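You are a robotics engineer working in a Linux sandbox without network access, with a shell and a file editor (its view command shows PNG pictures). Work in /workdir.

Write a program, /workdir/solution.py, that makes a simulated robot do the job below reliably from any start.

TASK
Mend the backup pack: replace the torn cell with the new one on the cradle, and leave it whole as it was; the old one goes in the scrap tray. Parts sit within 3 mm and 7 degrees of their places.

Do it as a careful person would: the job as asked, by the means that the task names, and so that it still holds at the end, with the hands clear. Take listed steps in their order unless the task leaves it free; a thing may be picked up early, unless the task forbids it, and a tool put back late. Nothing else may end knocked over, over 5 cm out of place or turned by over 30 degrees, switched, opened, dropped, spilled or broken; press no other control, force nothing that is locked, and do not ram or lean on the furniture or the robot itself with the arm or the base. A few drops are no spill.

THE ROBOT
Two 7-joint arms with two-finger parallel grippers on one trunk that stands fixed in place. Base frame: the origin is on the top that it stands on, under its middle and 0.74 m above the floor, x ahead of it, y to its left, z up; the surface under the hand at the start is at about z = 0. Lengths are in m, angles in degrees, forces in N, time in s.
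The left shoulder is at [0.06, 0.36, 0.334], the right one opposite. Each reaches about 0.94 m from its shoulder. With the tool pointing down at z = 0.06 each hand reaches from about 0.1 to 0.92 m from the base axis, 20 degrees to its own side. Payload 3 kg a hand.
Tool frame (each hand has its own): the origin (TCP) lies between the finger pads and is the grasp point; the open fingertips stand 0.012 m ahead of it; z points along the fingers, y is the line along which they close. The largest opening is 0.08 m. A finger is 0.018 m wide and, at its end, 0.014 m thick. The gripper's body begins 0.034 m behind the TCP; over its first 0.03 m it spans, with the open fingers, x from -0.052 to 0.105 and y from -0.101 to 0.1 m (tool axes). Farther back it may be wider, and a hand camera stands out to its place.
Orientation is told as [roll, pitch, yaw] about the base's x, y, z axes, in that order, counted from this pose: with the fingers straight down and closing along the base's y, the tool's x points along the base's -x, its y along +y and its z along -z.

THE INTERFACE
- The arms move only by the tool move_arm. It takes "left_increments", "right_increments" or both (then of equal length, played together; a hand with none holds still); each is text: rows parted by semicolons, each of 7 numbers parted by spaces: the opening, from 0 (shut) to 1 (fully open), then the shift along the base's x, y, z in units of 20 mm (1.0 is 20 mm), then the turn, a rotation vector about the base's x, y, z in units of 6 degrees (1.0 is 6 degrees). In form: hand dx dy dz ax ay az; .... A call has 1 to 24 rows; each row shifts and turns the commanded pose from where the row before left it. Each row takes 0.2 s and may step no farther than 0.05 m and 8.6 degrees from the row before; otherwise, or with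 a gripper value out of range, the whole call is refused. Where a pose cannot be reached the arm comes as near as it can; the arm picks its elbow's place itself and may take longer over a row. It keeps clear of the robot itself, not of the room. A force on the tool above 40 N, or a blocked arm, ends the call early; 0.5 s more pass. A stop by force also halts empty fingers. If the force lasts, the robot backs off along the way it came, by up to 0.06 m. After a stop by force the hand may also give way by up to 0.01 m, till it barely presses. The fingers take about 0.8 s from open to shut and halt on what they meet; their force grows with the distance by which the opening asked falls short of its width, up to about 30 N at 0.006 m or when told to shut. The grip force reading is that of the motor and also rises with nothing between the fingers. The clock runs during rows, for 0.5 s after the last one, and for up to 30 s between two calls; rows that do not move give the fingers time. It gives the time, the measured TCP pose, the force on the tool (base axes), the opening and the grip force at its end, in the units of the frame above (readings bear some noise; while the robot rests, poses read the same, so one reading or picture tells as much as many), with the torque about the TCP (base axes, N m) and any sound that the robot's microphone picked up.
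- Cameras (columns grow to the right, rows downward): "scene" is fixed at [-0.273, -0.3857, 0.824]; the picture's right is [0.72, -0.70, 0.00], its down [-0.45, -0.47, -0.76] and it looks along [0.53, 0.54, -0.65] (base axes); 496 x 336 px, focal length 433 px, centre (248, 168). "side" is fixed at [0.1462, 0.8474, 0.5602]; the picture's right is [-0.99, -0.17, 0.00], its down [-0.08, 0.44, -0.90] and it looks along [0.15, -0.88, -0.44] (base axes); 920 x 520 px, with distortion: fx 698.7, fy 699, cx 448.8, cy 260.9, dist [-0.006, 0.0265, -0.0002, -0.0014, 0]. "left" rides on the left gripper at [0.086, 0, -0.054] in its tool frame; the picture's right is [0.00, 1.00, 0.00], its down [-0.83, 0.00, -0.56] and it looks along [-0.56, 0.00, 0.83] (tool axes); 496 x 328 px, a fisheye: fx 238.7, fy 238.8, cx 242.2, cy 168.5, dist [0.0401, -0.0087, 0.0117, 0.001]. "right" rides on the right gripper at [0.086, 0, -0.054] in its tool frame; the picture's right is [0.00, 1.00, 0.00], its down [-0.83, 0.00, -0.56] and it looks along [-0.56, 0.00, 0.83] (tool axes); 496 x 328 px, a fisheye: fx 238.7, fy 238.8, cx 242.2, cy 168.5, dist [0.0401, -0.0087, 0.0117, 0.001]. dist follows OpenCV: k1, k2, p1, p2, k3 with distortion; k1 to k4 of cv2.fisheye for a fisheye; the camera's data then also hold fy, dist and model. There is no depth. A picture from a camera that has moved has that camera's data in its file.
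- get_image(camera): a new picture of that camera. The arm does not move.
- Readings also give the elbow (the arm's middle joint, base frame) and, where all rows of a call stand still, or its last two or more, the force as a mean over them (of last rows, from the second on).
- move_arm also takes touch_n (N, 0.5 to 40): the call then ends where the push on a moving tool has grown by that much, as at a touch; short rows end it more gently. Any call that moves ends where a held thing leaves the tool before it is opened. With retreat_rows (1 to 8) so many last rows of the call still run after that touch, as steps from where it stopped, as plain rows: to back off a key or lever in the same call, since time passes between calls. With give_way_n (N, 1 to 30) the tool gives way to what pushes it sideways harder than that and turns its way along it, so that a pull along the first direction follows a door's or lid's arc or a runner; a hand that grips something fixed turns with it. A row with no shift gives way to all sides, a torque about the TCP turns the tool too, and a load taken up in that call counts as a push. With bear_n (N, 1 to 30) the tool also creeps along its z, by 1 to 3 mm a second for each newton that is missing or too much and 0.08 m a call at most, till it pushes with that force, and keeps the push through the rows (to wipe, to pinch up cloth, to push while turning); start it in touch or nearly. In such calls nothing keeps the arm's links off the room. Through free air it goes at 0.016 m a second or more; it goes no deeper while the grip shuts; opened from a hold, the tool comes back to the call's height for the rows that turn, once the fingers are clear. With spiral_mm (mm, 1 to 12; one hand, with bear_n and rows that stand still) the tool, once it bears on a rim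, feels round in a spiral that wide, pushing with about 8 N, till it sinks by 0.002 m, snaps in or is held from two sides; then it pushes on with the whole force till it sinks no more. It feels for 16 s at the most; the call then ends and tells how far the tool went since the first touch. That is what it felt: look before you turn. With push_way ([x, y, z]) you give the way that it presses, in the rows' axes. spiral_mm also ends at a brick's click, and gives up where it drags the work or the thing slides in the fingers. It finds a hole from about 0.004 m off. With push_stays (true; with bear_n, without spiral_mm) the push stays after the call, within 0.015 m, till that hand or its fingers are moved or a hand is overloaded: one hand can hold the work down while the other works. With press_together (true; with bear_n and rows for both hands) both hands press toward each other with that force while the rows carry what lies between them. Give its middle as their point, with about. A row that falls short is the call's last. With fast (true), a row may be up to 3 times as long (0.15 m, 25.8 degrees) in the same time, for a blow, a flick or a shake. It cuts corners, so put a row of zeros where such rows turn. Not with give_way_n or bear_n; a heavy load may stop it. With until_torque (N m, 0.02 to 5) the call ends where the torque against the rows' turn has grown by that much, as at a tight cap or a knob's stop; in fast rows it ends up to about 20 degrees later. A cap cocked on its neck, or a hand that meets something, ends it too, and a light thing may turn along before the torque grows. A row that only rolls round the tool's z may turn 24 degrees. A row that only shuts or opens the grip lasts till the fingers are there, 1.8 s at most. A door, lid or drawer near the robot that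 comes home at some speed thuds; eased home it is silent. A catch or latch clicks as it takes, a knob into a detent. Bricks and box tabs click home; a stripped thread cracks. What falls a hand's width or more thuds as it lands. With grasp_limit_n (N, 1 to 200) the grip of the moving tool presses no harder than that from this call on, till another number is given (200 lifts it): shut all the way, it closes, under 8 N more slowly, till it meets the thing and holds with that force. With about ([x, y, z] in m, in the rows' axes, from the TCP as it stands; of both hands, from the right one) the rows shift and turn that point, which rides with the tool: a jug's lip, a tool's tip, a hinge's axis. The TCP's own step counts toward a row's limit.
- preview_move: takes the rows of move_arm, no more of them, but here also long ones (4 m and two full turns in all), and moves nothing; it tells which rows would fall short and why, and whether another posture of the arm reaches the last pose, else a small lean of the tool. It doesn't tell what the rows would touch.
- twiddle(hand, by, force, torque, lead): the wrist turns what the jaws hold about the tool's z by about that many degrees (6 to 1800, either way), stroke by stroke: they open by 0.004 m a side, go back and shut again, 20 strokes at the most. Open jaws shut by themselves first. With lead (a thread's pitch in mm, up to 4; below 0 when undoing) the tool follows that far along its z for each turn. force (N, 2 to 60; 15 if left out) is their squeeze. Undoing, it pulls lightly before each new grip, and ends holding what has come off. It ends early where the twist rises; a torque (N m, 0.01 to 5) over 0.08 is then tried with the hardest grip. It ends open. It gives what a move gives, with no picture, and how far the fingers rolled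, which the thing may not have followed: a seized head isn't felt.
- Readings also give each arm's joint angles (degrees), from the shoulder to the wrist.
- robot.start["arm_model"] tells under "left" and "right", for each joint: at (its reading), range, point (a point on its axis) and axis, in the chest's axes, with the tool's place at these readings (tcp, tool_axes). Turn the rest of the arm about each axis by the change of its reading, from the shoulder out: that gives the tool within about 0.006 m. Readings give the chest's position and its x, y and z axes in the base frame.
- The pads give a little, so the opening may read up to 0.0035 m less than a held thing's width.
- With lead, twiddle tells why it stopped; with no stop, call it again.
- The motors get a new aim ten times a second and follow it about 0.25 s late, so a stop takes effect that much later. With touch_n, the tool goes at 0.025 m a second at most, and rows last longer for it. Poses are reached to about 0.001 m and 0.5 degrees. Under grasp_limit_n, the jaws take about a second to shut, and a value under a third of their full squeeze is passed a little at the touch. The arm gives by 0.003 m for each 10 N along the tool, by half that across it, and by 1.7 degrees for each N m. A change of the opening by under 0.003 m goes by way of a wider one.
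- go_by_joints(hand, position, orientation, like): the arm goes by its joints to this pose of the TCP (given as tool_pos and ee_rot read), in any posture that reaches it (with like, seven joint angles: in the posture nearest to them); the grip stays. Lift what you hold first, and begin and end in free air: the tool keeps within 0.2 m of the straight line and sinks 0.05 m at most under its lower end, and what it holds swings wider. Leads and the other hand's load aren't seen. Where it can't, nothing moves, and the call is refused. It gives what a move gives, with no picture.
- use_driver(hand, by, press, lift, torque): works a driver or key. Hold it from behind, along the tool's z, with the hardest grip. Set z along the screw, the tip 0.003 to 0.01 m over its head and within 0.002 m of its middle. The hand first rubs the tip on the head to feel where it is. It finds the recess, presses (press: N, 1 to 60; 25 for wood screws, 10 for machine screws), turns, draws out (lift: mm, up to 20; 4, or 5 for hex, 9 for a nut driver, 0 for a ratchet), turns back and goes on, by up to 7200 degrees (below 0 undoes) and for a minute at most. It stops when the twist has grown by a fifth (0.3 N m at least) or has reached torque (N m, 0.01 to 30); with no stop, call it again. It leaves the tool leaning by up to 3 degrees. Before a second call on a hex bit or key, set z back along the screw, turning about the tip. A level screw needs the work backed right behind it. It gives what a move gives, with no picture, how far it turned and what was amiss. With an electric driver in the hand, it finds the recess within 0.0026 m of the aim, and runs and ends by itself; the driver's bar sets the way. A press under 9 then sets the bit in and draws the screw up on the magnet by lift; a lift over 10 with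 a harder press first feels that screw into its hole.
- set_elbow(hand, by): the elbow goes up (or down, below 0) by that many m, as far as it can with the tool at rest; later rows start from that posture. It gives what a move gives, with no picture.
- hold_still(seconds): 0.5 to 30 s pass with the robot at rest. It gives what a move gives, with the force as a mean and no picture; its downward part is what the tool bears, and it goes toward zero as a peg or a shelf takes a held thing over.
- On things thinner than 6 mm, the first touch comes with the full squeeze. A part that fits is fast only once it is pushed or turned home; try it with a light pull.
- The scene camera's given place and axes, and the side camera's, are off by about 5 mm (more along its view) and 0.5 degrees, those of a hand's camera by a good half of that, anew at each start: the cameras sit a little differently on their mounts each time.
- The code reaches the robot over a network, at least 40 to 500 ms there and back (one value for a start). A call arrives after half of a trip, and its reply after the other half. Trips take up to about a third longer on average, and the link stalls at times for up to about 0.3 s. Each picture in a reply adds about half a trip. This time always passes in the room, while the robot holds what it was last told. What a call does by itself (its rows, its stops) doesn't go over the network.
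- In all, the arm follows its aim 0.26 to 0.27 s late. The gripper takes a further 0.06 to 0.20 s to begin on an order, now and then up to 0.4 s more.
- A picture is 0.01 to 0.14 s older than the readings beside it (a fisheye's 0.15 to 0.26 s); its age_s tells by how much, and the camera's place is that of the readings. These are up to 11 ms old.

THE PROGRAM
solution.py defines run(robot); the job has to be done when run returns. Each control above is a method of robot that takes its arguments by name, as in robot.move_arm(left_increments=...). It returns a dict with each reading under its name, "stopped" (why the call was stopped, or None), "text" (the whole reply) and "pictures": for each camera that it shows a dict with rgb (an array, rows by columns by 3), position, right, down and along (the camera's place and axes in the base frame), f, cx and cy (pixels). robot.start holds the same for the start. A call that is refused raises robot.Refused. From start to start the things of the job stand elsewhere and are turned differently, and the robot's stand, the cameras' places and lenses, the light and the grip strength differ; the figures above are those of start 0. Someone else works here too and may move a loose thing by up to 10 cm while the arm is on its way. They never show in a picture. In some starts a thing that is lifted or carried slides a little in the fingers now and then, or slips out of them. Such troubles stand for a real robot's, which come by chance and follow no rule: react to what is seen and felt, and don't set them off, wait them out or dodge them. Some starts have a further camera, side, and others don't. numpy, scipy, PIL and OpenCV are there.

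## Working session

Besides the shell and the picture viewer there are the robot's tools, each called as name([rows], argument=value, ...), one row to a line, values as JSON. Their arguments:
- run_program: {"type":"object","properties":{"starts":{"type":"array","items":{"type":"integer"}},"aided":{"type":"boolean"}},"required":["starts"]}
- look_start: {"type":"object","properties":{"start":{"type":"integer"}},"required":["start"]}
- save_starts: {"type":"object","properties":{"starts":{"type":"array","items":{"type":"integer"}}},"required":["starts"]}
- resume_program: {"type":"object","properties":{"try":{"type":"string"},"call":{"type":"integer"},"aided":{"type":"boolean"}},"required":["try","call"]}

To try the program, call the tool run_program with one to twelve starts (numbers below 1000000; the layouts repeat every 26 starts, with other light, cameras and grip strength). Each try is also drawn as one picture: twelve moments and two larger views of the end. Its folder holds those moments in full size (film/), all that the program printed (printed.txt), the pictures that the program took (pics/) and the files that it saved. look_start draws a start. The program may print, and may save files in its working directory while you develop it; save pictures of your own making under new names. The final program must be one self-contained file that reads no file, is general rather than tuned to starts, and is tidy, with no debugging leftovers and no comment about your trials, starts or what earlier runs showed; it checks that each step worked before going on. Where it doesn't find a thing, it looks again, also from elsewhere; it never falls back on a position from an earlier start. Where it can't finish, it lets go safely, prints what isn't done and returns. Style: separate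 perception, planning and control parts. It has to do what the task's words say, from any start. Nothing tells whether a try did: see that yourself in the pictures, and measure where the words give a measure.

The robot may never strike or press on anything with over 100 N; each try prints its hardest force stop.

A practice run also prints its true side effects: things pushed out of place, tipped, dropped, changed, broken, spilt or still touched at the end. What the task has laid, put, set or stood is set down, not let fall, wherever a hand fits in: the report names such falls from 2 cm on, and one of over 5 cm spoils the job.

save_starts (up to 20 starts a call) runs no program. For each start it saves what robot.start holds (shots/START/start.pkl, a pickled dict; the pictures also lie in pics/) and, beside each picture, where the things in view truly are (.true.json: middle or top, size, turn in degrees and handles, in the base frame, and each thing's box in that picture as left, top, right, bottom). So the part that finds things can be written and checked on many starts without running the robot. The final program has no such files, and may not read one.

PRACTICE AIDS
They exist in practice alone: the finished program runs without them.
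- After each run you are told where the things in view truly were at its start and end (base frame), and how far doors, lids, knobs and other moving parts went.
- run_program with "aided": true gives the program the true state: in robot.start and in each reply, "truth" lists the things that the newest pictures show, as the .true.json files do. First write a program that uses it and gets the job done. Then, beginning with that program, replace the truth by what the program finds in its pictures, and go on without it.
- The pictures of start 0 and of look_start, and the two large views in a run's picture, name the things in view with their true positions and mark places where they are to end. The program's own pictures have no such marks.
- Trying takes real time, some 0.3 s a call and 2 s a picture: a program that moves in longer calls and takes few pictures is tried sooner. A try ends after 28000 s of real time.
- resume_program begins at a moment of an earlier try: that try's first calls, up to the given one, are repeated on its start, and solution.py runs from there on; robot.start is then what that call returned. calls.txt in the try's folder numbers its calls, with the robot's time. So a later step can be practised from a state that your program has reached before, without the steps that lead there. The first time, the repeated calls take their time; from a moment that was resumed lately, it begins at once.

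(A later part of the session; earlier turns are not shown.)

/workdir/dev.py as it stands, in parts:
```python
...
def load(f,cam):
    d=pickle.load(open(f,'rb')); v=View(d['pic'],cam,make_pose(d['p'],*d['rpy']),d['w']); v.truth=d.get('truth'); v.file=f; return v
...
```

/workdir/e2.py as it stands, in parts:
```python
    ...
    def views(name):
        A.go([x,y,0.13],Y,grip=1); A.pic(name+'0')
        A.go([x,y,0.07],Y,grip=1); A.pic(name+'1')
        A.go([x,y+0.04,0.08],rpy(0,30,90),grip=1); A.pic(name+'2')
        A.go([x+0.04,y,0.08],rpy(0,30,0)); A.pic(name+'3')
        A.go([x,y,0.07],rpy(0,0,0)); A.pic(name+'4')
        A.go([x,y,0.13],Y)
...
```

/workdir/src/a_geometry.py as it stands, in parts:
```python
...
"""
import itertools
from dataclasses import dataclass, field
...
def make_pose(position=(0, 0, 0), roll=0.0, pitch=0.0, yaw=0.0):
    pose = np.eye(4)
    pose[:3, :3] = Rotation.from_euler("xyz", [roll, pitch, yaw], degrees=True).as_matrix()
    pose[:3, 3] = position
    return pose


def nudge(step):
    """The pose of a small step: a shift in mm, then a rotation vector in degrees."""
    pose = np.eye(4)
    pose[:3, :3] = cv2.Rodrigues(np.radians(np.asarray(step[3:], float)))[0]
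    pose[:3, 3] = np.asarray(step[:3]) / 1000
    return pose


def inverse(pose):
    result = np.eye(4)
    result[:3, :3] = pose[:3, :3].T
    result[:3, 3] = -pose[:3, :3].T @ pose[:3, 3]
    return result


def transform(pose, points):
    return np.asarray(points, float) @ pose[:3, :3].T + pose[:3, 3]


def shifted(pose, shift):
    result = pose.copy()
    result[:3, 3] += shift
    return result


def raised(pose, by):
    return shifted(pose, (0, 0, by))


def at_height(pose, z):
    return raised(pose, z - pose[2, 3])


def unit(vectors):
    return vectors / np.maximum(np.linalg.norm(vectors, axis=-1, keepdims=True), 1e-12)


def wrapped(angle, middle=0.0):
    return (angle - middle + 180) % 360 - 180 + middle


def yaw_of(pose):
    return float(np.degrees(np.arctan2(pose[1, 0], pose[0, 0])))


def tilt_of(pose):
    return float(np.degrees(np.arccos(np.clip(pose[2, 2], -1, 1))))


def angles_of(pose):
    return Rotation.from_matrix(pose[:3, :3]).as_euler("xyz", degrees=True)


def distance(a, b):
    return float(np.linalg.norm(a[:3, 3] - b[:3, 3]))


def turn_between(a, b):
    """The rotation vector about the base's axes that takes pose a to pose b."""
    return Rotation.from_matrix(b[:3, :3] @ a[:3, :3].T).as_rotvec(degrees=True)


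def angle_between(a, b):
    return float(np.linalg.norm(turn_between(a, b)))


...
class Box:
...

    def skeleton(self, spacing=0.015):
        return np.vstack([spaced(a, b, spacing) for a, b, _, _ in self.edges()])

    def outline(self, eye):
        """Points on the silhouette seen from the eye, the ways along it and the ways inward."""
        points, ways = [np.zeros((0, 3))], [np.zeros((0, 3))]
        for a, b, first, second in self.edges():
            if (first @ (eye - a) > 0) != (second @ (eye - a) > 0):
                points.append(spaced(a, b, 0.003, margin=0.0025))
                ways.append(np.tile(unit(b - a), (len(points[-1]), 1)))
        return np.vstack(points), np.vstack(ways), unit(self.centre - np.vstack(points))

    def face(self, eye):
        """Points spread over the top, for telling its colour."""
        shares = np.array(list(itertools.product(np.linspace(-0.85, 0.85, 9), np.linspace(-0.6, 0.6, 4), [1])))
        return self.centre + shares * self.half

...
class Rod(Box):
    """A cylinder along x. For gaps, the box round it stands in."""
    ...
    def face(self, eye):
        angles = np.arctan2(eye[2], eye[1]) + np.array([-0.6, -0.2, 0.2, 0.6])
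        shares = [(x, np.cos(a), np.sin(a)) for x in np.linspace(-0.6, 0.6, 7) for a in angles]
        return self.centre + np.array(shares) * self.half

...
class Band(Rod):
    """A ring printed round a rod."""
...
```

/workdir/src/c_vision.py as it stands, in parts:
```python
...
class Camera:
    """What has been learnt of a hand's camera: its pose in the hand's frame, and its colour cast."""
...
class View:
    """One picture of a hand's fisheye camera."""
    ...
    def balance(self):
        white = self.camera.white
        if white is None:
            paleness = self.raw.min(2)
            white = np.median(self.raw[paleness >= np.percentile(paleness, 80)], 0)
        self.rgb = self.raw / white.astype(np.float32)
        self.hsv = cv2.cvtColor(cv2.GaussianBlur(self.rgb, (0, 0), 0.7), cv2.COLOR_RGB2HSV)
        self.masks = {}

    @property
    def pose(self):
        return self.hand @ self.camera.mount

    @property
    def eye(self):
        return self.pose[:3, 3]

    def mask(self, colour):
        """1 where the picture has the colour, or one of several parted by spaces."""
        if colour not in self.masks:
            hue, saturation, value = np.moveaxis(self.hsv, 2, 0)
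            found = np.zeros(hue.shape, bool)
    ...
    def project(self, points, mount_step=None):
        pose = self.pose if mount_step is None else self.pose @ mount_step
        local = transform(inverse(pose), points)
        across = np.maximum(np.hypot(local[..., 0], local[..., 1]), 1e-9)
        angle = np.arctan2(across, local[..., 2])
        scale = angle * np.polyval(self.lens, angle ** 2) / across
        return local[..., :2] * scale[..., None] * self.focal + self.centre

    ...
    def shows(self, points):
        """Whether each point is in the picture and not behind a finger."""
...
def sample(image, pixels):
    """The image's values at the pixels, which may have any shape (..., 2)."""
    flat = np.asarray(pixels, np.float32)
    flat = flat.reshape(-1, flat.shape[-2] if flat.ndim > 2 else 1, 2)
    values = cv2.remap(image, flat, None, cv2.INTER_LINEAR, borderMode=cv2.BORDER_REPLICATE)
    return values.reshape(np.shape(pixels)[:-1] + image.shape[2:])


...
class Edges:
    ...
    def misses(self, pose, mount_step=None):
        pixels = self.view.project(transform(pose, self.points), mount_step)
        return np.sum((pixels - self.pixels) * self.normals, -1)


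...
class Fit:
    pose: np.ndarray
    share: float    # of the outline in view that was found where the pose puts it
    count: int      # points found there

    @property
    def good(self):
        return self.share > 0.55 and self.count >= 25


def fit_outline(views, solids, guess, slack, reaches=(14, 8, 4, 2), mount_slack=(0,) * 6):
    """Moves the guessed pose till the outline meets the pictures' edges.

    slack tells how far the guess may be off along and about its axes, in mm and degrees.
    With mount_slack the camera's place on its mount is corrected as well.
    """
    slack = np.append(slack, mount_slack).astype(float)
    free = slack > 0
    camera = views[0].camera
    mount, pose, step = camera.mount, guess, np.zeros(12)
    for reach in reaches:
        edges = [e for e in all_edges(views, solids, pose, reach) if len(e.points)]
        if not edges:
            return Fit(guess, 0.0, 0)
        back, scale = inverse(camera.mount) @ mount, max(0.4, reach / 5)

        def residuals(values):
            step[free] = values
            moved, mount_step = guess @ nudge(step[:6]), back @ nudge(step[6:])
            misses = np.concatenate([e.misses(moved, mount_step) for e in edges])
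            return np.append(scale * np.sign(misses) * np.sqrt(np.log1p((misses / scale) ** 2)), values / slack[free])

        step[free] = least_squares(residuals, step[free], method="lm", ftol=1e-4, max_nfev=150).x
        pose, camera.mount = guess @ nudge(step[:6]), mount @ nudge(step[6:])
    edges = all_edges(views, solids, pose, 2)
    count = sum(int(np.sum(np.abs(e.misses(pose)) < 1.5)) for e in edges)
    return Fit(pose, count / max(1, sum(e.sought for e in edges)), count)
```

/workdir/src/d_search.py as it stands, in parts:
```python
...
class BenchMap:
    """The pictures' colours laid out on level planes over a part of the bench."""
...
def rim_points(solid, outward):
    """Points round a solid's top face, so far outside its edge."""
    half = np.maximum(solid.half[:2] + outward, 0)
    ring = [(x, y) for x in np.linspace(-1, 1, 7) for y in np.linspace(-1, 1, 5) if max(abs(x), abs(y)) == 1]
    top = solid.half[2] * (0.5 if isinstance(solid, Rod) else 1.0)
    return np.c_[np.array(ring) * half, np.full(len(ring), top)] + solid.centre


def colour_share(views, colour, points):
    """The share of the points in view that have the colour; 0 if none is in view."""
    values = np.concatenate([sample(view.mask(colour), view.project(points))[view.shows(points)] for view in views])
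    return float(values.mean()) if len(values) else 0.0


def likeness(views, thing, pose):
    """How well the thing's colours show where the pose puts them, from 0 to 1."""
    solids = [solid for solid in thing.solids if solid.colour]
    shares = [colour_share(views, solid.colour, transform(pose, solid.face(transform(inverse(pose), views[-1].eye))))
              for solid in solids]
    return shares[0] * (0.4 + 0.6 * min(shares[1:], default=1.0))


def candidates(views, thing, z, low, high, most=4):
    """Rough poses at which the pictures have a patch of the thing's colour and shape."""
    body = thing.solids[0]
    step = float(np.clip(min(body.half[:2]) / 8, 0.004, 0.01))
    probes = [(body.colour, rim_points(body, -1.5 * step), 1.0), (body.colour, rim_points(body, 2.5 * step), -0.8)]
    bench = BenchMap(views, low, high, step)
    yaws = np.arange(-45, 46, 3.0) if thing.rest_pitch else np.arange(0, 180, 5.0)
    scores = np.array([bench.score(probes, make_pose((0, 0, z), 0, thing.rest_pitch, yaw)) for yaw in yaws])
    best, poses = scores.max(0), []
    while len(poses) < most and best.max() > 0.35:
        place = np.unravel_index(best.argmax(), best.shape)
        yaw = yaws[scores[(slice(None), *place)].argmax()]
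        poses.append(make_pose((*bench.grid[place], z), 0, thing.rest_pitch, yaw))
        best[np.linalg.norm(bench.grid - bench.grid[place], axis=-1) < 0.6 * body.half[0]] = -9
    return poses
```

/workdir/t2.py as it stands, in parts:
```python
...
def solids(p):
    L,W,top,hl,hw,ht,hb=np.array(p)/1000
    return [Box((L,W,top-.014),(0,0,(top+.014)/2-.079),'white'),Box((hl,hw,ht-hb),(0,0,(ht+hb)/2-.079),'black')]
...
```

View /workdir/v/a.png

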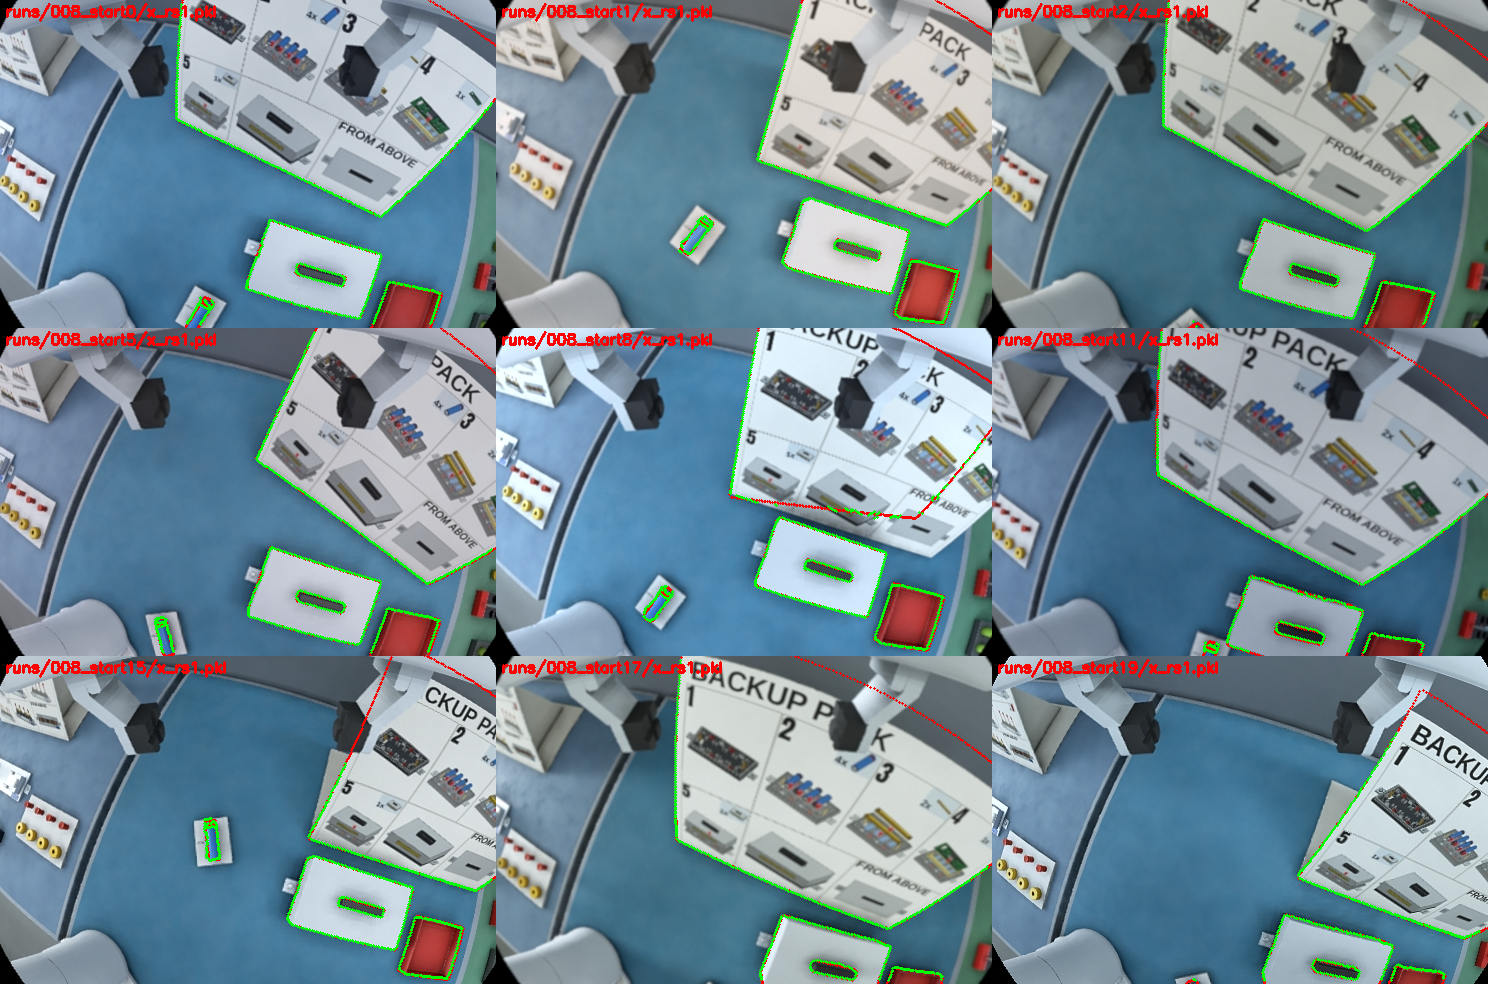

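```bash
cd /workdir && python - <<'EOF'
s=open('src/a_geometry.py').read()
i=s.index('    def skeleton'); j=s.index('    def outline')
s=s[:i]+'''    def surface(self, spacing=0.015):
        lines = [np.linspace(-1, 1, 2 + int(2 * half / spacing)) for half in self.half]
        lattice = np.array(list(itertools.product(*lines)))
        return self.centre + lattice[np.abs(lattice).max(1) == 1] * self.half

'''+s[j:]
s+='''

class Capsule:
    def __init__(self, start, end, radius):
        self.start, self.span, self.radius = np.array(start, float), np.subtract(end, start), radius

    def gap(self, points):
        share = np.clip((points - self.start) @ self.span / (self.span @ self.span), 0, 1)
        return np.linalg.norm(points - self.start - share[:, None] * self.span, axis=-1) - self.radius
'''
open('src/a_geometry.py','w').write(s)
EOF
cat > src/b_things.py <<'EOF'


# ======================================================================================
# The things of the job
# ======================================================================================

LID_Z, BOARD_Z, CLIP_Z, CELL_Z = 0.079, 0.056, 0.040, 0.017  # their origins' heights in the pack
CLIP_OFFSETS = (0.022, -0.022)                               # across the pack, from its middle
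CELL_OFFSETS = (-0.048, -0.016, 0.016, 0.048)                # along it
CONTACT_X = 0.036                                            # from a cell's middle to its contacts
TRAY_FLOOR_Z = 0.004


@dataclass(eq=False)
class Thing:
    """A thing's shape and what is known of its place."""
    name: str
    solids: list                # the first is its body
    rest_z: float = 0.0         # height of its origin where it lies on the bench
    rest_pitch: float = 0.0
    width: float = 0.0          # between the fingers
    grip_z: float = 0.0         # height of the TCP over its origin
    pose: np.ndarray = None
    seat: np.ndarray = None     # where it belongs in the pack

    def __post_init__(self):
        self.surface = np.vstack([solid.surface() for solid in self.solids])
        self.round = isinstance(self.solids[0], Rod)

    def gap(self, points):
        local = transform(inverse(self.pose), points)
        return np.min([solid.gap(local) for solid in self.solids], 0)


def new_lid():
    shell = Box((0.1814, 0.1054, 0.0498), (0, 0, -0.0401), "white")
    handle = Box((0.0687, 0.0132, 0.0165), (0, 0, -0.005), "black")
    return Thing("lid", [shell, handle], rest_z=0.065, width=0.014)


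def new_board():
    plate = Box((0.1574, 0.0515, 0.001), (0, 0, -0.0135), "green")
    heat_sink = Box((0.031, 0.023, 0.0145), (0, 0, -0.00575))
    fin_tops = Box((0.032, 0.024, 0.0001), (0, 0, 0.002), "white")
    socket_top = Box((0.0113, 0.022, 0.0001), (0.0604, 0, -0.0066), "white")
    return Thing("board", [plate, heat_sink, fin_tops, socket_top], rest_z=0.015, width=0.024)


def new_clip(name):
    return Thing(name, [Box((0.1507, 0.0113, 0.0112), (0, 0, -0.0077), "yellow")], rest_z=0.0133, width=0.012)


def new_cell(name, colour="blue"):
    """A cell's x points to its plus end, which has the red ring."""
    sleeve = Rod(0.0649, 0.0183, (-0.0004, 0, 0), colour)
    ring = Band(0.0036, 0.0183, (0.0245, 0, 0), "red")
    return Thing(name, [sleeve, ring], rest_z=0.0091, width=0.018, grip_z=0.008)


def new_pack():
    """The pack's lower half with its cells, and its two rows of posts."""
    posts = [Box((0.01, 0.054, 0.046), (x, 0, 0.023)) for x in (-0.071, 0.071)]
    return Thing("pack", [Box((0.182, 0.106, 0.026), (0, 0, 0.013)), Box((0.23, 0.026, 0.008), (0, 0, 0.004)), *posts])


def new_tray():
    return Thing("scrap tray", [Box((0.12, 0.11, 0.025), (0, 0, 0.0125), "red")])


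def new_cradle():
    """The cradle's plate with the cell that lies on it."""
    return Thing("cradle", [Box((0.08, 0.06, 0.008), (0, 0, 0.004), "white"), Rod(0.0649, 0.0183, (0, 0, CELL_Z), "blue")])


def new_leaflet():
    """The leaflet's origin is the middle of its foot, and its x runs up the leaning sheet."""
    sheet = Box((0.3, 0.42, 0.003), (0.15, 0, 0), "white")
    return Thing("leaflet", [sheet], rest_z=0.0045, rest_pitch=-60.0)


def finger_boxes(opening):
    """Both fingers in the hand's frame: the pad, and the shank that slants out to the body."""
    steps = (((0.018, 0.014, 0.022), 0.007, -0.001), ((0.019, 0.019, 0.012), 0.0125, 0.014),
             ((0.021, 0.019, 0.014), 0.0185, 0.027))
    return [Box(size, (0, side * (opening / 2 + y), z)) for side in (-1, 1) for size, y, z in steps]


def levelled(thing, pose):
    """A round thing's pose, rolled about its length till z is as upright as can be."""
    if not thing.round:
        return pose
    return make_pose(pose[:3, 3], 0, -np.degrees(np.arcsin(np.clip(pose[2, 0], -1, 1))), yaw_of(pose))
EOF
python - <<'EOF'
s=open('/workdir/src/d_search.py').read()
i=s.index('def likeness'); j=s.index('def candidates')
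s=s[:i]+'''def likeness(views, thing, pose):
    """How well the thing's colours show where the pose puts them, and not round it; 0 to 1."""
    eye = transform(inverse(pose), views[-1].eye)
    body, *marks = [colour_share(views, solid.colour, transform(pose, solid.face(eye)))
                    for solid in thing.solids if solid.colour]
    around = colour_share(views, thing.solids[0].colour, transform(pose, rim_points(thing.solids[0], 0.007)))
    return min(1.0, body / 0.5) * min(1.0, 0.5 + min(marks, default=1.0)) * min(1.0, 1.4 - around)


'''+s[j:]
s=s.replace("rim_points(body, 2.5 * step), -0.8)]","rim_points(body, 0.006 + step), -0.8)]").replace("0.004, 0.01))","0.004, 0.006))")
s+='''

LYING = (8, 8, 0, 0, 0, 5)       # slack of a thing that lies level at a known height
ANYHOW = (8, 8, 8, 10, 10, 5)
HELD = (4, 0.5, 2, 0.5, 5, 0.7)  # the pads let it slide and turn only in their plane


def best_fit(views, thing, guesses, slack, reaches=(8, 4, 2)):
    """The pose that suits the pictures best, starting from any of the guesses; None if none does."""
    slack = np.multiply(slack, (1, 1, 1, not thing.round, 1, 1))
    best, best_merit = None, 0.35
    for guess in guesses:
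        fit = fit_outline(views, thing.solids, guess, slack, reaches)
        merit = fit.share * likeness(views, thing, fit.pose) if fit.count >= 25 else 0.0
        if merit > best_merit + 0.01:
            best, best_merit = fit.pose, merit
    return best


def search(views, thing, heights, slack=LYING, around=None):
    """Seeks a thing near a place, or on the whole bench."""
    low, high = ((0.0, -0.5), (0.8, 0.6)) if around is None else (around[:2, 3] - 0.25, around[:2, 3] + 0.25)
    guesses = [pose for z in heights for pose in candidates(views, thing, z, low, high)]
    two_ended = any(abs(solid.centre[0]) > 0.01 for solid in thing.solids[1:])
    if two_ended:
        guesses += [pose @ make_pose(yaw=180) for pose in guesses]
    pose = best_fit(views, thing, guesses, slack)
    if pose is not None and not two_ended and thing.pose is not None and pose[:3, 0] @ thing.pose[:3, 0] < 0:
        pose = pose @ make_pose(yaw=180)
    return pose


def measure_hold(view, thing, expected):
    """The held thing's pose in the hand's frame, or None if the picture doesn't show it."""
    steps = sorted(itertools.product((0, -3, 3, -7, 7), (0, -4), (0, -5, 5, -12, 12)), key=np.linalg.norm)
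    guesses = [view.hand @ nudge((x, 0, z, 0, pitch, 0)) @ expected for x, z, pitch in steps]
    slack = np.abs(expected[:3, :3].T) @ np.reshape(HELD, (2, 3)).T
    pose = best_fit([view], thing, guesses, slack.T.ravel(), reaches=(6, 3, 2))
    return None if pose is None else levelled(thing, inverse(view.hand) @ pose)


def learn_white(views, lid):
    """Takes the camera's colour cast from the lid's top."""
    points = transform(lid.pose, rim_points(lid.solids[0], -0.015))
    views[0].camera.white = np.median(np.vstack([sample(v.raw, v.project(points))[v.shows(points)] for v in views]), 0)
    for view in views:
        view.balance()


def calibrate(views, lid):
    """Corrects the camera's mount by views of the closed lid from several sides; gives the lid's pose."""
    fit = fit_outline(views, lid.solids, lid.pose, LYING, (20, 14, 8, 4, 2), mount_slack=(4, 4, 6, 0.5, 0.5, 0.5))
    return fit.pose if fit.share > 0.55 else None


def find_torn_slot(views, cell, pack):
    """The pose of the slot whose cell shows bare metal, with x to its plus end; None if unclear."""
    slots = [pack.pose @ make_pose((offset, 0, CELL_Z), yaw=90) for offset in CELL_OFFSETS]
    bare = [np.mean([colour_share([view], "grey", transform(slot, cell.solids[0].face(transform(inverse(slot), view.eye))))
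                     for view in views]) for slot in slots]
    second, first = np.sort(bare)[-2:]
    slot = slots[int(np.argmax(bare))]
    marks = np.array([(x, y, 0.008) for x in (cell.solids[1].centre[0], CONTACT_X) for y in (-0.003, 0, 0.003)])
    plus, minus = (colour_share(views, "red", transform(slot, marks * (end, 1, 1))) for end in (1, -1))
    if first - second < 0.2 or abs(plus - minus) < 0.3:
        return None
    return slot if plus > minus else slot @ make_pose(yaw=180)


class FreeMat:
    """How far each place lies from anything that isn't bare mat round the pack."""
    STEP = 0.005

    def __init__(self, views, pack):
        bench = BenchMap(views, (0.0, -0.5), (0.8, 0.7), self.STEP)
        points = np.dstack([bench.grid, np.zeros(bench.grid.shape[:2])])
        bare = np.any([(sample(view.mask("mat"), view.project(points)) > 0.5) & view.shows(points) for view in views], 0)
        patches, _ = ndimage.label(ndimage.binary_opening(ndimage.median_filter(bare, 3), iterations=2))
        near = np.linalg.norm(bench.grid - pack.pose[:2, 3], axis=-1) < 0.2
        self.low, self.room = bench.low, ndimage.distance_transform_edt(np.isin(patches, patches[near & (patches > 0)]))

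    def margin(self, points):
        index = np.clip(np.round((points[..., :2] - self.low) / self.STEP).astype(int), 0, np.array(self.room.shape) - 1)
        return self.STEP * self.room[index[..., 0], index[..., 1]]
'''
open('/workdir/src/d_search.py','w').write(s)
s=open('/workdir/src/c_vision.py').read()
s=s.replace('''
    @property
    def good(self):
        return self.share > 0.55 and self.count >= 25
''','')
s=s.replace('''    count = sum(int(np.sum(np.abs(e.misses(pose)) < 1.5)) for e in edges)
''','''    count = sum(float(np.sum(np.exp(-(e.misses(pose) / 1.5) ** 2))) for e in edges)
''').replace("    count: int      #","    count: float    #")
open('/workdir/src/c_vision.py','w').write(s)
EOF
cat > src/e_planning.py <<'EOF'


# ======================================================================================
# Planning
# ======================================================================================

WORK_BEARING, REST_BEARING = 40, -125   # an arm's turn about its base, toward the middle
NEAREST, FARTHEST = 0.33, 0.77          # from its shoulder, a hand works with the elbow up
MARGIN = 0.004                          # the least gap that is planned for

HAND_POINTS = np.vstack([box.surface() for box in (
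    Box((0.04, 0.196, 0.01), (0, 0, 0.039)), Box((0.06, 0.204, 0.065), (0, 0, 0.074)),   # body
    Box((0.03, 0.04, 0.045), (0.037, 0, 0.0565)),                                        # box on its back
    Box((0.03, 0.04, 0.02), (-0.09, 0, 0.054)), Box((0.09, 0.04, 0.035), (-0.075, 0, 0.08)))])  # camera


class ArmShape:
    """Where an arm's links are for a pose of its hand, with the elbow up."""

    def __init__(self, shoulder):
        self.shoulder = np.asarray(shoulder, float)
        self.sign = -np.sign(self.shoulder[1])

    def middle_yaw(self, position):
        """The hand's yaw at which the last joint is in the middle of its range."""
        x, y = position[:2] - self.shoulder[:2]
        return np.degrees(np.arctan2(y, x)) + 45 * self.sign

    def reaches(self, hand):
        radius = np.linalg.norm(transform(hand, (0, 0, 0.2))[:2] - self.shoulder[:2])
        return (NEAREST <= radius <= FARTHEST and tilt_of(hand) < 50
                and abs(wrapped(yaw_of(hand) - self.middle_yaw(hand[:3, 3]))) < 148)

    def spheres(self, hand):
        """Centres and radii of spheres round the wrist and the forearm."""
        up = hand[:3, 2]
        top = hand[:3, 3] + 0.207 * up
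        back = (self.shoulder - top) * (1, 1, 0)
        back = unit(back - (back @ up) * up)
        wrist, bulge = top + 0.088 * back, self.sign * 0.075 * np.cross(back, up)
        span = np.linalg.norm(self.shoulder - wrist)
        line = (self.shoulder - wrist) / span
        along = np.clip((span ** 2 + 0.393 ** 2 - 0.327 ** 2) / (2 * span * 0.393), -1, 1)
        forearm = along * line + np.sqrt(1 - along ** 2) * unit((0, 0, 1) - line[2] * line)
        centres = [transform(hand, (0.045, -0.045 * self.sign, 0.135))]
        centres += [top - down * up for down in (0.08, 0.04, -0.01)] + [(top + wrist) / 2]
        centres += [wrist + way * forearm for way in (0, 0.06, 0.12, 0.18, 0.24)]
        centres += [wrist + bulge + way * forearm for way in (0, 0.06, 0.12)]
        return np.array(centres), np.array([0.03] + [0.048] * 4 + [0.055] * 8)

    def between(self, start, end, step=0.02, turn=8.0):
        """Poses on the way, turning the way round that the last joint allows."""
        ends = []
        for pose in (start, end):
            roll, pitch, yaw = angles_of(pose)
            ends.append(np.array([*pose[:3, 3], roll, pitch, wrapped(yaw, self.middle_yaw(pose[:3, 3]))]))
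        change = ends[1] - ends[0]
        count = max(1, int(np.ceil(max(np.linalg.norm(change[:3]) / step, np.abs(change[3:]).sum() / turn))))
        return [make_pose(state[:3], *state[3:]) for state in np.linspace(*ends, count + 1)[1:]]

    def resting_links(self):
        """The arm's column and shoulder while it is turned away."""
        foot, neck = self.shoulder * (1, 1, 0), self.shoulder * (1, 1, 0.6)
        across = transform(make_pose(yaw=self.sign * REST_BEARING), (0, 0.072, 0))
        return [Capsule(foot, neck, 0.078), Capsule(foot + (-0.02, 0, 0.04), foot + (-0.1, 0, 0.04), 0.095),
                Capsule(neck, self.shoulder + across, 0.074), Capsule(neck, self.shoulder - across, 0.074)]


@dataclass
class Load:
    thing: Thing
    hold: np.ndarray    # its pose in the hand's frame


class Scene:
    """All that a hand has to keep clear of."""

    def __init__(self, things, arm_shapes):
        self.things = things
        self.fixed = [link for shape in arm_shapes for link in shape.resting_links()]
        self.fixed += [Capsule((-0.01, 0, 0), (-0.01, 0, 0.12), 0.07), Capsule((-0.03, 0, 0.12), (-0.15, 0, 0.6), 0.05)]

    def clear(self, shape, hand, opening, load=None, margin=MARGIN, hosts=()):
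        """Whether the arm fits there. The fingers and the load may come close to the hosts."""
        centres, radii = shape.spheres(hand)
        tips = np.vstack([box.centre + box.half * CORNERS for box in finger_boxes(opening)])
        if load:
            tips = np.vstack([tips, transform(load.hold, load.thing.surface)])
        points = np.vstack([centres, transform(hand, HAND_POINTS), transform(hand, tips)])
        radii = np.append(radii, np.zeros(len(points) - len(radii)))
        if (points[:, 2] - radii)[:-len(tips)].min() < margin:
            return False
        others = [thing for thing in self.things if thing.pose is not None and not (load and thing is load.thing)]
        for obstacle in self.fixed + others:
            gaps = obstacle.gap(points) - radii
            if (gaps[:-len(tips)] if obstacle in hosts else gaps).min() < margin:
                return False
        return True

    def hosts(self, thing, pose):
        """The things in or on which the thing lies at that pose."""
        points = transform(pose, thing.surface)
        return [other for other in self.things if other.pose is not None and other.gap(points).min() < 0.006]

    def workable(self, shape, load, pose, opening, margin=MARGIN):
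        """Whether the arm can hold the load like that at the pose, and come straight up from there."""
        hand = pose @ inverse(load.hold)
        if not shape.reaches(hand):
            return False
        hosts = self.hosts(load.thing, pose)
        return all(self.clear(shape, raised(hand, up), opening, load, margin, hosts) for up in (0, 0.04, 0.09))

    def route(self, shape, start, end, opening, load=None):
        """The lowest way that goes up, across and down in the clear; None if there is none."""
        middle = at_height(shape.between(start, end, step=9, turn=999)[0], 0)
        crossing = shape.between(start, end)
        halfway = crossing[len(crossing) // 2]
        detours = [[]] + [[shifted(halfway, (x, y, 0) - halfway[:3, 3])] for x, y in ((0.27, 0.08 * shape.sign), (0.36, 0))]
        lowest = max(start[2, 3], end[2, 3])
        for z, detour in itertools.product(lowest + np.array([0, 0.02, 0.04, 0.06, 0.09, 0.13, 0.2, 0.3]), detours):
            stops = [at_height(pose, z) for pose in (start, *detour, end)]
            poses = [pose for a, b in zip(stops, stops[1:]) for pose in shape.between(a, b)]
            if all(self.clear(shape, raised(pose, -0.012), opening, load) for pose in [stops[0]] + poses):
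                return stops + [end]
        return None


CORNERS = np.array(list(itertools.product((-1, 1), repeat=3)))


def holds_for(thing):
    """Ways to grip the thing, the plainest first: its pose in the hand, and its width between the pads."""
    if thing.round:
        ways = [(0, pitch, yaw) for pitch in (0, 10, -10) for yaw in (0, 180)]
        ways += [(roll, pitch, yaw) for pitch in (0, 10, -10) for roll in (8, -8) for yaw in (0, 180)]
        ways += [(0, pitch, yaw) for pitch in (22, -22, 35, -35) for yaw in (0, 180)]
        ways += [(0, pitch, yaw) for pitch in (0, 12, -12, 24, -24, 36, -36) for yaw in (90, -90)]
    else:
        ways = [(roll, pitch, yaw) for pitch in (0, 20, -20) for yaw in (0, 180) for roll in (0, 3, -3, 6, -6)]
    for roll, pitch, yaw in ways:
        turned = make_pose(roll=roll, pitch=pitch, yaw=yaw)
        if abs(yaw) == 90:
            yield inverse(turned @ make_pose((0, 0, thing.grip_z + 0.001))), 2 * thing.solids[0].half[0]
        else:
            dip = 0.006 * abs(np.sin(np.radians(pitch))) + (0 if thing.round else 0.02 * abs(np.sin(np.radians(roll))))
            yield inverse(turned @ make_pose((0, 0, thing.grip_z + dip))), thing.width


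def suits_seat(load):
    """Whether fingers that hold the thing like that have room beside it in the pack."""
    hand = inverse(levelled(load.thing, load.hold))
    return abs(hand[1, 1]) > 0.98 and tilt_of(hand) < 14 and abs(hand[0, 3]) < (0.009 if load.thing.round else 0.025)


def seat_goals(thing):
    """The seat, then the seat rolled a little, for a hand that has to lean away from something."""
    pivot = make_pose(thing.solids[0].centre)
    rolls = (0,) if thing.round else (0, 2, -2, 4, -4, 6, -6)
    return [thing.seat @ pivot @ make_pose(roll=roll) @ inverse(pivot) for roll in rolls]


def tray_goals(cell, tray):
    offsets = sorted(itertools.product((0, 0.014, -0.014), repeat=2), key=np.linalg.norm)
    return [make_pose(transform(tray.pose, (x, y, TRAY_FLOOR_Z + cell.rest_z)), yaw=yaw)
            for x, y in offsets for yaw in sorted(range(-165, 181, 15), key=abs)]


def parking_goals(thing, scene, mat, near, workplaces):
    """Poses on the bare mat, the handiest first. A tall thing keeps away from the workplaces."""
    low = thing.surface[thing.surface[:, 2] < thing.surface[:, 2].min() + 1e-4]
    tall = thing.rest_z > 0.03
    others = [other for other in scene.things if other is not thing and other.pose is not None]
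    places = np.array(list(itertools.product(np.arange(0.1, 0.66, 0.015), np.arange(-0.35, 0.5, 0.015), [thing.rest_z])))
    spots = []
    for turn in range(-165, 181, 15):
        turned = make_pose(yaw=yaw_of(near) + turn)
        feet = places[:, None] + transform(turned, low)
        room = mat.margin(feet).min(1)
        for place, foot, margin in zip(places[room > 0.012], feet[room > 0.012], room[room > 0.012]):
            spots.append((np.linalg.norm(place[:2] - near[:2, 3]) + abs(turn) / 900 - 3 * min(margin, 0.04),
                          shifted(turned, place), foot))
    for _, pose, foot in sorted(spots, key=lambda spot: spot[0]):
        if tall and min(np.linalg.norm(foot[:, :2] - place[:2, 3], axis=1).min() for place in workplaces) < 0.125:
            continue
        if all(other.gap(foot + (0, 0, 0.004)).min() > (0.045 if thing.round else 0.03) for other in others):
            yield pose
EOF
sed -i '/middle = at_height(shape.between(start, end, step=9/d' src/e_planning.py
cat > src/f_control.py <<'EOF'


# ======================================================================================
# Control
# ======================================================================================

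FULL_OPENING = 0.08
SWING_Z = 0.42


class Mishap(Exception):
    """A step went wrong in a way that another attempt may put right."""


class Arm:
    def __init__(self, robot, name):
        self.robot, self.name = robot, name
        self.shape = ArmShape(np.add(robot.start["chest position"], robot.start["arm_model"][name]["point"][0]))
        self.camera = Camera()
        self.load = None
        self.sounds = []
        self.read(robot.start)
        self.aim, self.opening = self.pose, min(self.width, FULL_OPENING)

    def read(self, reply):
        self.pose = make_pose(reply[f"{self.name}_tool_pos"], *reply[f"{self.name}_ee_rot"])
        self.force = np.array(reply[f"{self.name}_wrist_force"])
        self.width = reply[f"{self.name}_gripper_width"]
        self.sounds += re.findall(r"snap|pop|thud", " ".join(re.findall(r"heard:(.*)", reply.get("text", ""))))
        if self.load:
            self.load.thing.pose = self.pose @ self.load.hold

    def rows(self, poses):
        rows = [(self.opening / FULL_OPENING, *(b[:3, 3] - a[:3, 3]) / 0.02, *turn_between(a, b) / 6)
                for a, b in zip([self.aim] + poses, poses)]
        return {f"{self.name}_increments": "; ".join(" ".join(f"{value:.5f}" for value in row) for row in rows)}

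    def play(self, poses, **options):
        """Goes through the poses, a row each; tells whether it got to the last."""
        for first in range(0, len(poses), 24):
            batch = poses[first:first + 24]
            lead = self.aim[:3, 3] - self.pose[:3, 3]
            reply = self.robot.move_arm(**self.rows(batch), **options)
            self.read(reply)
            if not reply["stopped"]:
                self.aim = batch[-1]
            elif "touch" in reply["stopped"]:
                way = [pose for a, b in zip([self.aim] + batch, batch) for pose in self.shape.between(a, b, 0.0002)]
                self.aim = min(way, key=lambda pose: distance(pose, self.pose))
            else:
                self.aim = self.pose
            if self.load and self.width < 0.5 * self.load.thing.width:
                name, self.load = self.load.thing.name, None
                raise Mishap(f"the {name} slipped out of the fingers")
            if reply["stopped"]:
                return False
        return True

    def follow(self, stops, step=0.035, **options):
        poses = [pose for a, b in zip([self.aim] + stops, stops) if distance(a, b) + angle_between(a, b) > 1e-5
                 for pose in self.shape.between(a, b, step)]
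        return self.play(poses + [stops[-1]], **options)

    def can_follow(self, stops):
        poses = [pose for a, b in zip([self.aim] + stops, stops) for pose in self.shape.between(a, b, 0.5, 90)]
        return "fall short" not in self.robot.preview_move(**self.rows(poses[:24]))["text"]

    def aim_for(self, target, gain=1.0):
        """The aim that moves the hand by what it still lacks of the target."""
        aim = shifted(self.aim, gain * (target[:3, 3] - self.pose[:3, 3]))
        aim[:3, :3] = nudge((0, 0, 0, *gain * turn_between(self.pose, target)))[:3, :3] @ aim[:3, :3]
        return aim

    def settle(self, target, tolerance=0.0004):
        """Corrects the aim till the hand is over the target."""
        for _ in range(6):
            miss = np.abs(target[:3, 3] - self.pose[:3, 3]) * (1, 1, 0.3)
            if miss.max() < tolerance and angle_between(self.pose, target) < 1000 * tolerance:
                return
            self.play([self.aim_for(target, 0.7)])

    def lower(self, by, touch):
        """Goes straight down till it meets something with that force; tells whether it did."""
        return not self.follow([raised(self.aim, -by)], step=0.004 if by > 0.015 else 0.002, touch_n=touch)

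    def rise(self, by, step=0.02):
        self.follow([raised(self.aim, by)], step)

    def set_fingers(self, opening):
        self.opening = min(opening, FULL_OPENING)
        self.play([self.aim] * 3)

    def release(self, opening):
        self.load = None
        self.set_fingers(opening)

    def look(self):
        return View(self.robot.get_image(camera=self.name)["pictures"][self.name], self.camera, self.pose, self.width)

    def swing_to(self, bearing):
        """Turns the raised arm about its base, in the posture with the elbow up."""
        self.follow([at_height(self.aim, max(SWING_Z, self.aim[2, 3]))])
        sign, shoulder = self.shape.sign, self.shape.shoulder
        start = sign * self.shape.middle_yaw(self.pose[:3, 3]) - 45
        for turn in np.linspace(start, bearing, 1 + max(1, int(np.ceil(abs(bearing - start) / 56))))[1:]:
            position = transform(make_pose(shoulder * (1, 1, 0), yaw=sign * turn), (0.5, 0, SWING_Z))
            self.read(self.robot.go_by_joints(hand=self.name, position=position.tolist(),
                                              orientation=[0, 0, float(sign * turn)],
                                              like=[float(turn), -10, 0, 117, 0, 73, 0]))
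            self.aim = self.pose
EOF
sed -i 's/^import itertools$/import itertools\nimport re/' src/a_geometry.py
grep -h "TEXT" runs/00[3-7]*/printed.txt | sed 's/[0-9.-]\+/N/g' | sort | uniq -c | sort -rn | cut -c1-400 | head -14
```

```text
     80    TEXT ['hardest press of base, trunk or arm so far: N N', 'stops so far: N']
      4    TEXT 
      2    TEXT ['the left upper arm leant on something, up to N N', 'hardest press of base, trunk or arm so far: N N', 'stops so far: N', 'stopped in row N (right hand): the arm was blocked (forearm on the other arm); the commanded pose is now the measured one']
      2    TEXT ['heard: snap', 'hardest press of base, trunk or arm so far: N N', 'stops so far: N']
      2    TEXT ["stopped in row N (right hand): the force on the tool changed by as much as was asked; the commanded pose now lies on the row's line, as far along as the tool got"]
      1    TEXT ['the left upper arm leant on something, up to N N', 'stops so far: N', 'stopped in row N (right hand): the arm was blocked (forearm on the other arm); the commanded pose is now the measured one']
      1    TEXT ['the left upper arm leant on something, up to N N', 'hardest press of base, trunk or arm so far: N N', 'stops so far: N', 'stopped in row N (left hand): the arm was blocked (upper arm on the other arm); the commanded pose is now the measured one']
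      1    TEXT ['right hand out of reach, approached as far as the arm can: row N (row N: the arm would meet the other arm; short by N m and N degrees)']
      1    TEXT ['right hand out of reach, approached as far as the arm can: row N (row N: the arm would meet the other arm; short by N m and N degrees)', 'hardest press of base, trunk or arm so far: N N', 'stops so far: N', 'stopped in row N (left hand): the arm was blocked (arm near the other arm); the commanded pose is now the measured one']
      1    TEXT ['heard: snap']
      1    TEXT ['heard: pop']
      1    TEXT ['hardest press of base, trunk or arm so far: N N', 'stops so far: N', 'stopped in row N (right hand): the arm was blocked (hand on something outside); the commanded pose is now the measured one']
      1    TEXT ['hardest press of base, trunk or arm so far: N N', 'stops so far: N', 'stopped in row N (left hand): the arm was blocked (arm near the other arm); the commanded pose is now the measured one']
```

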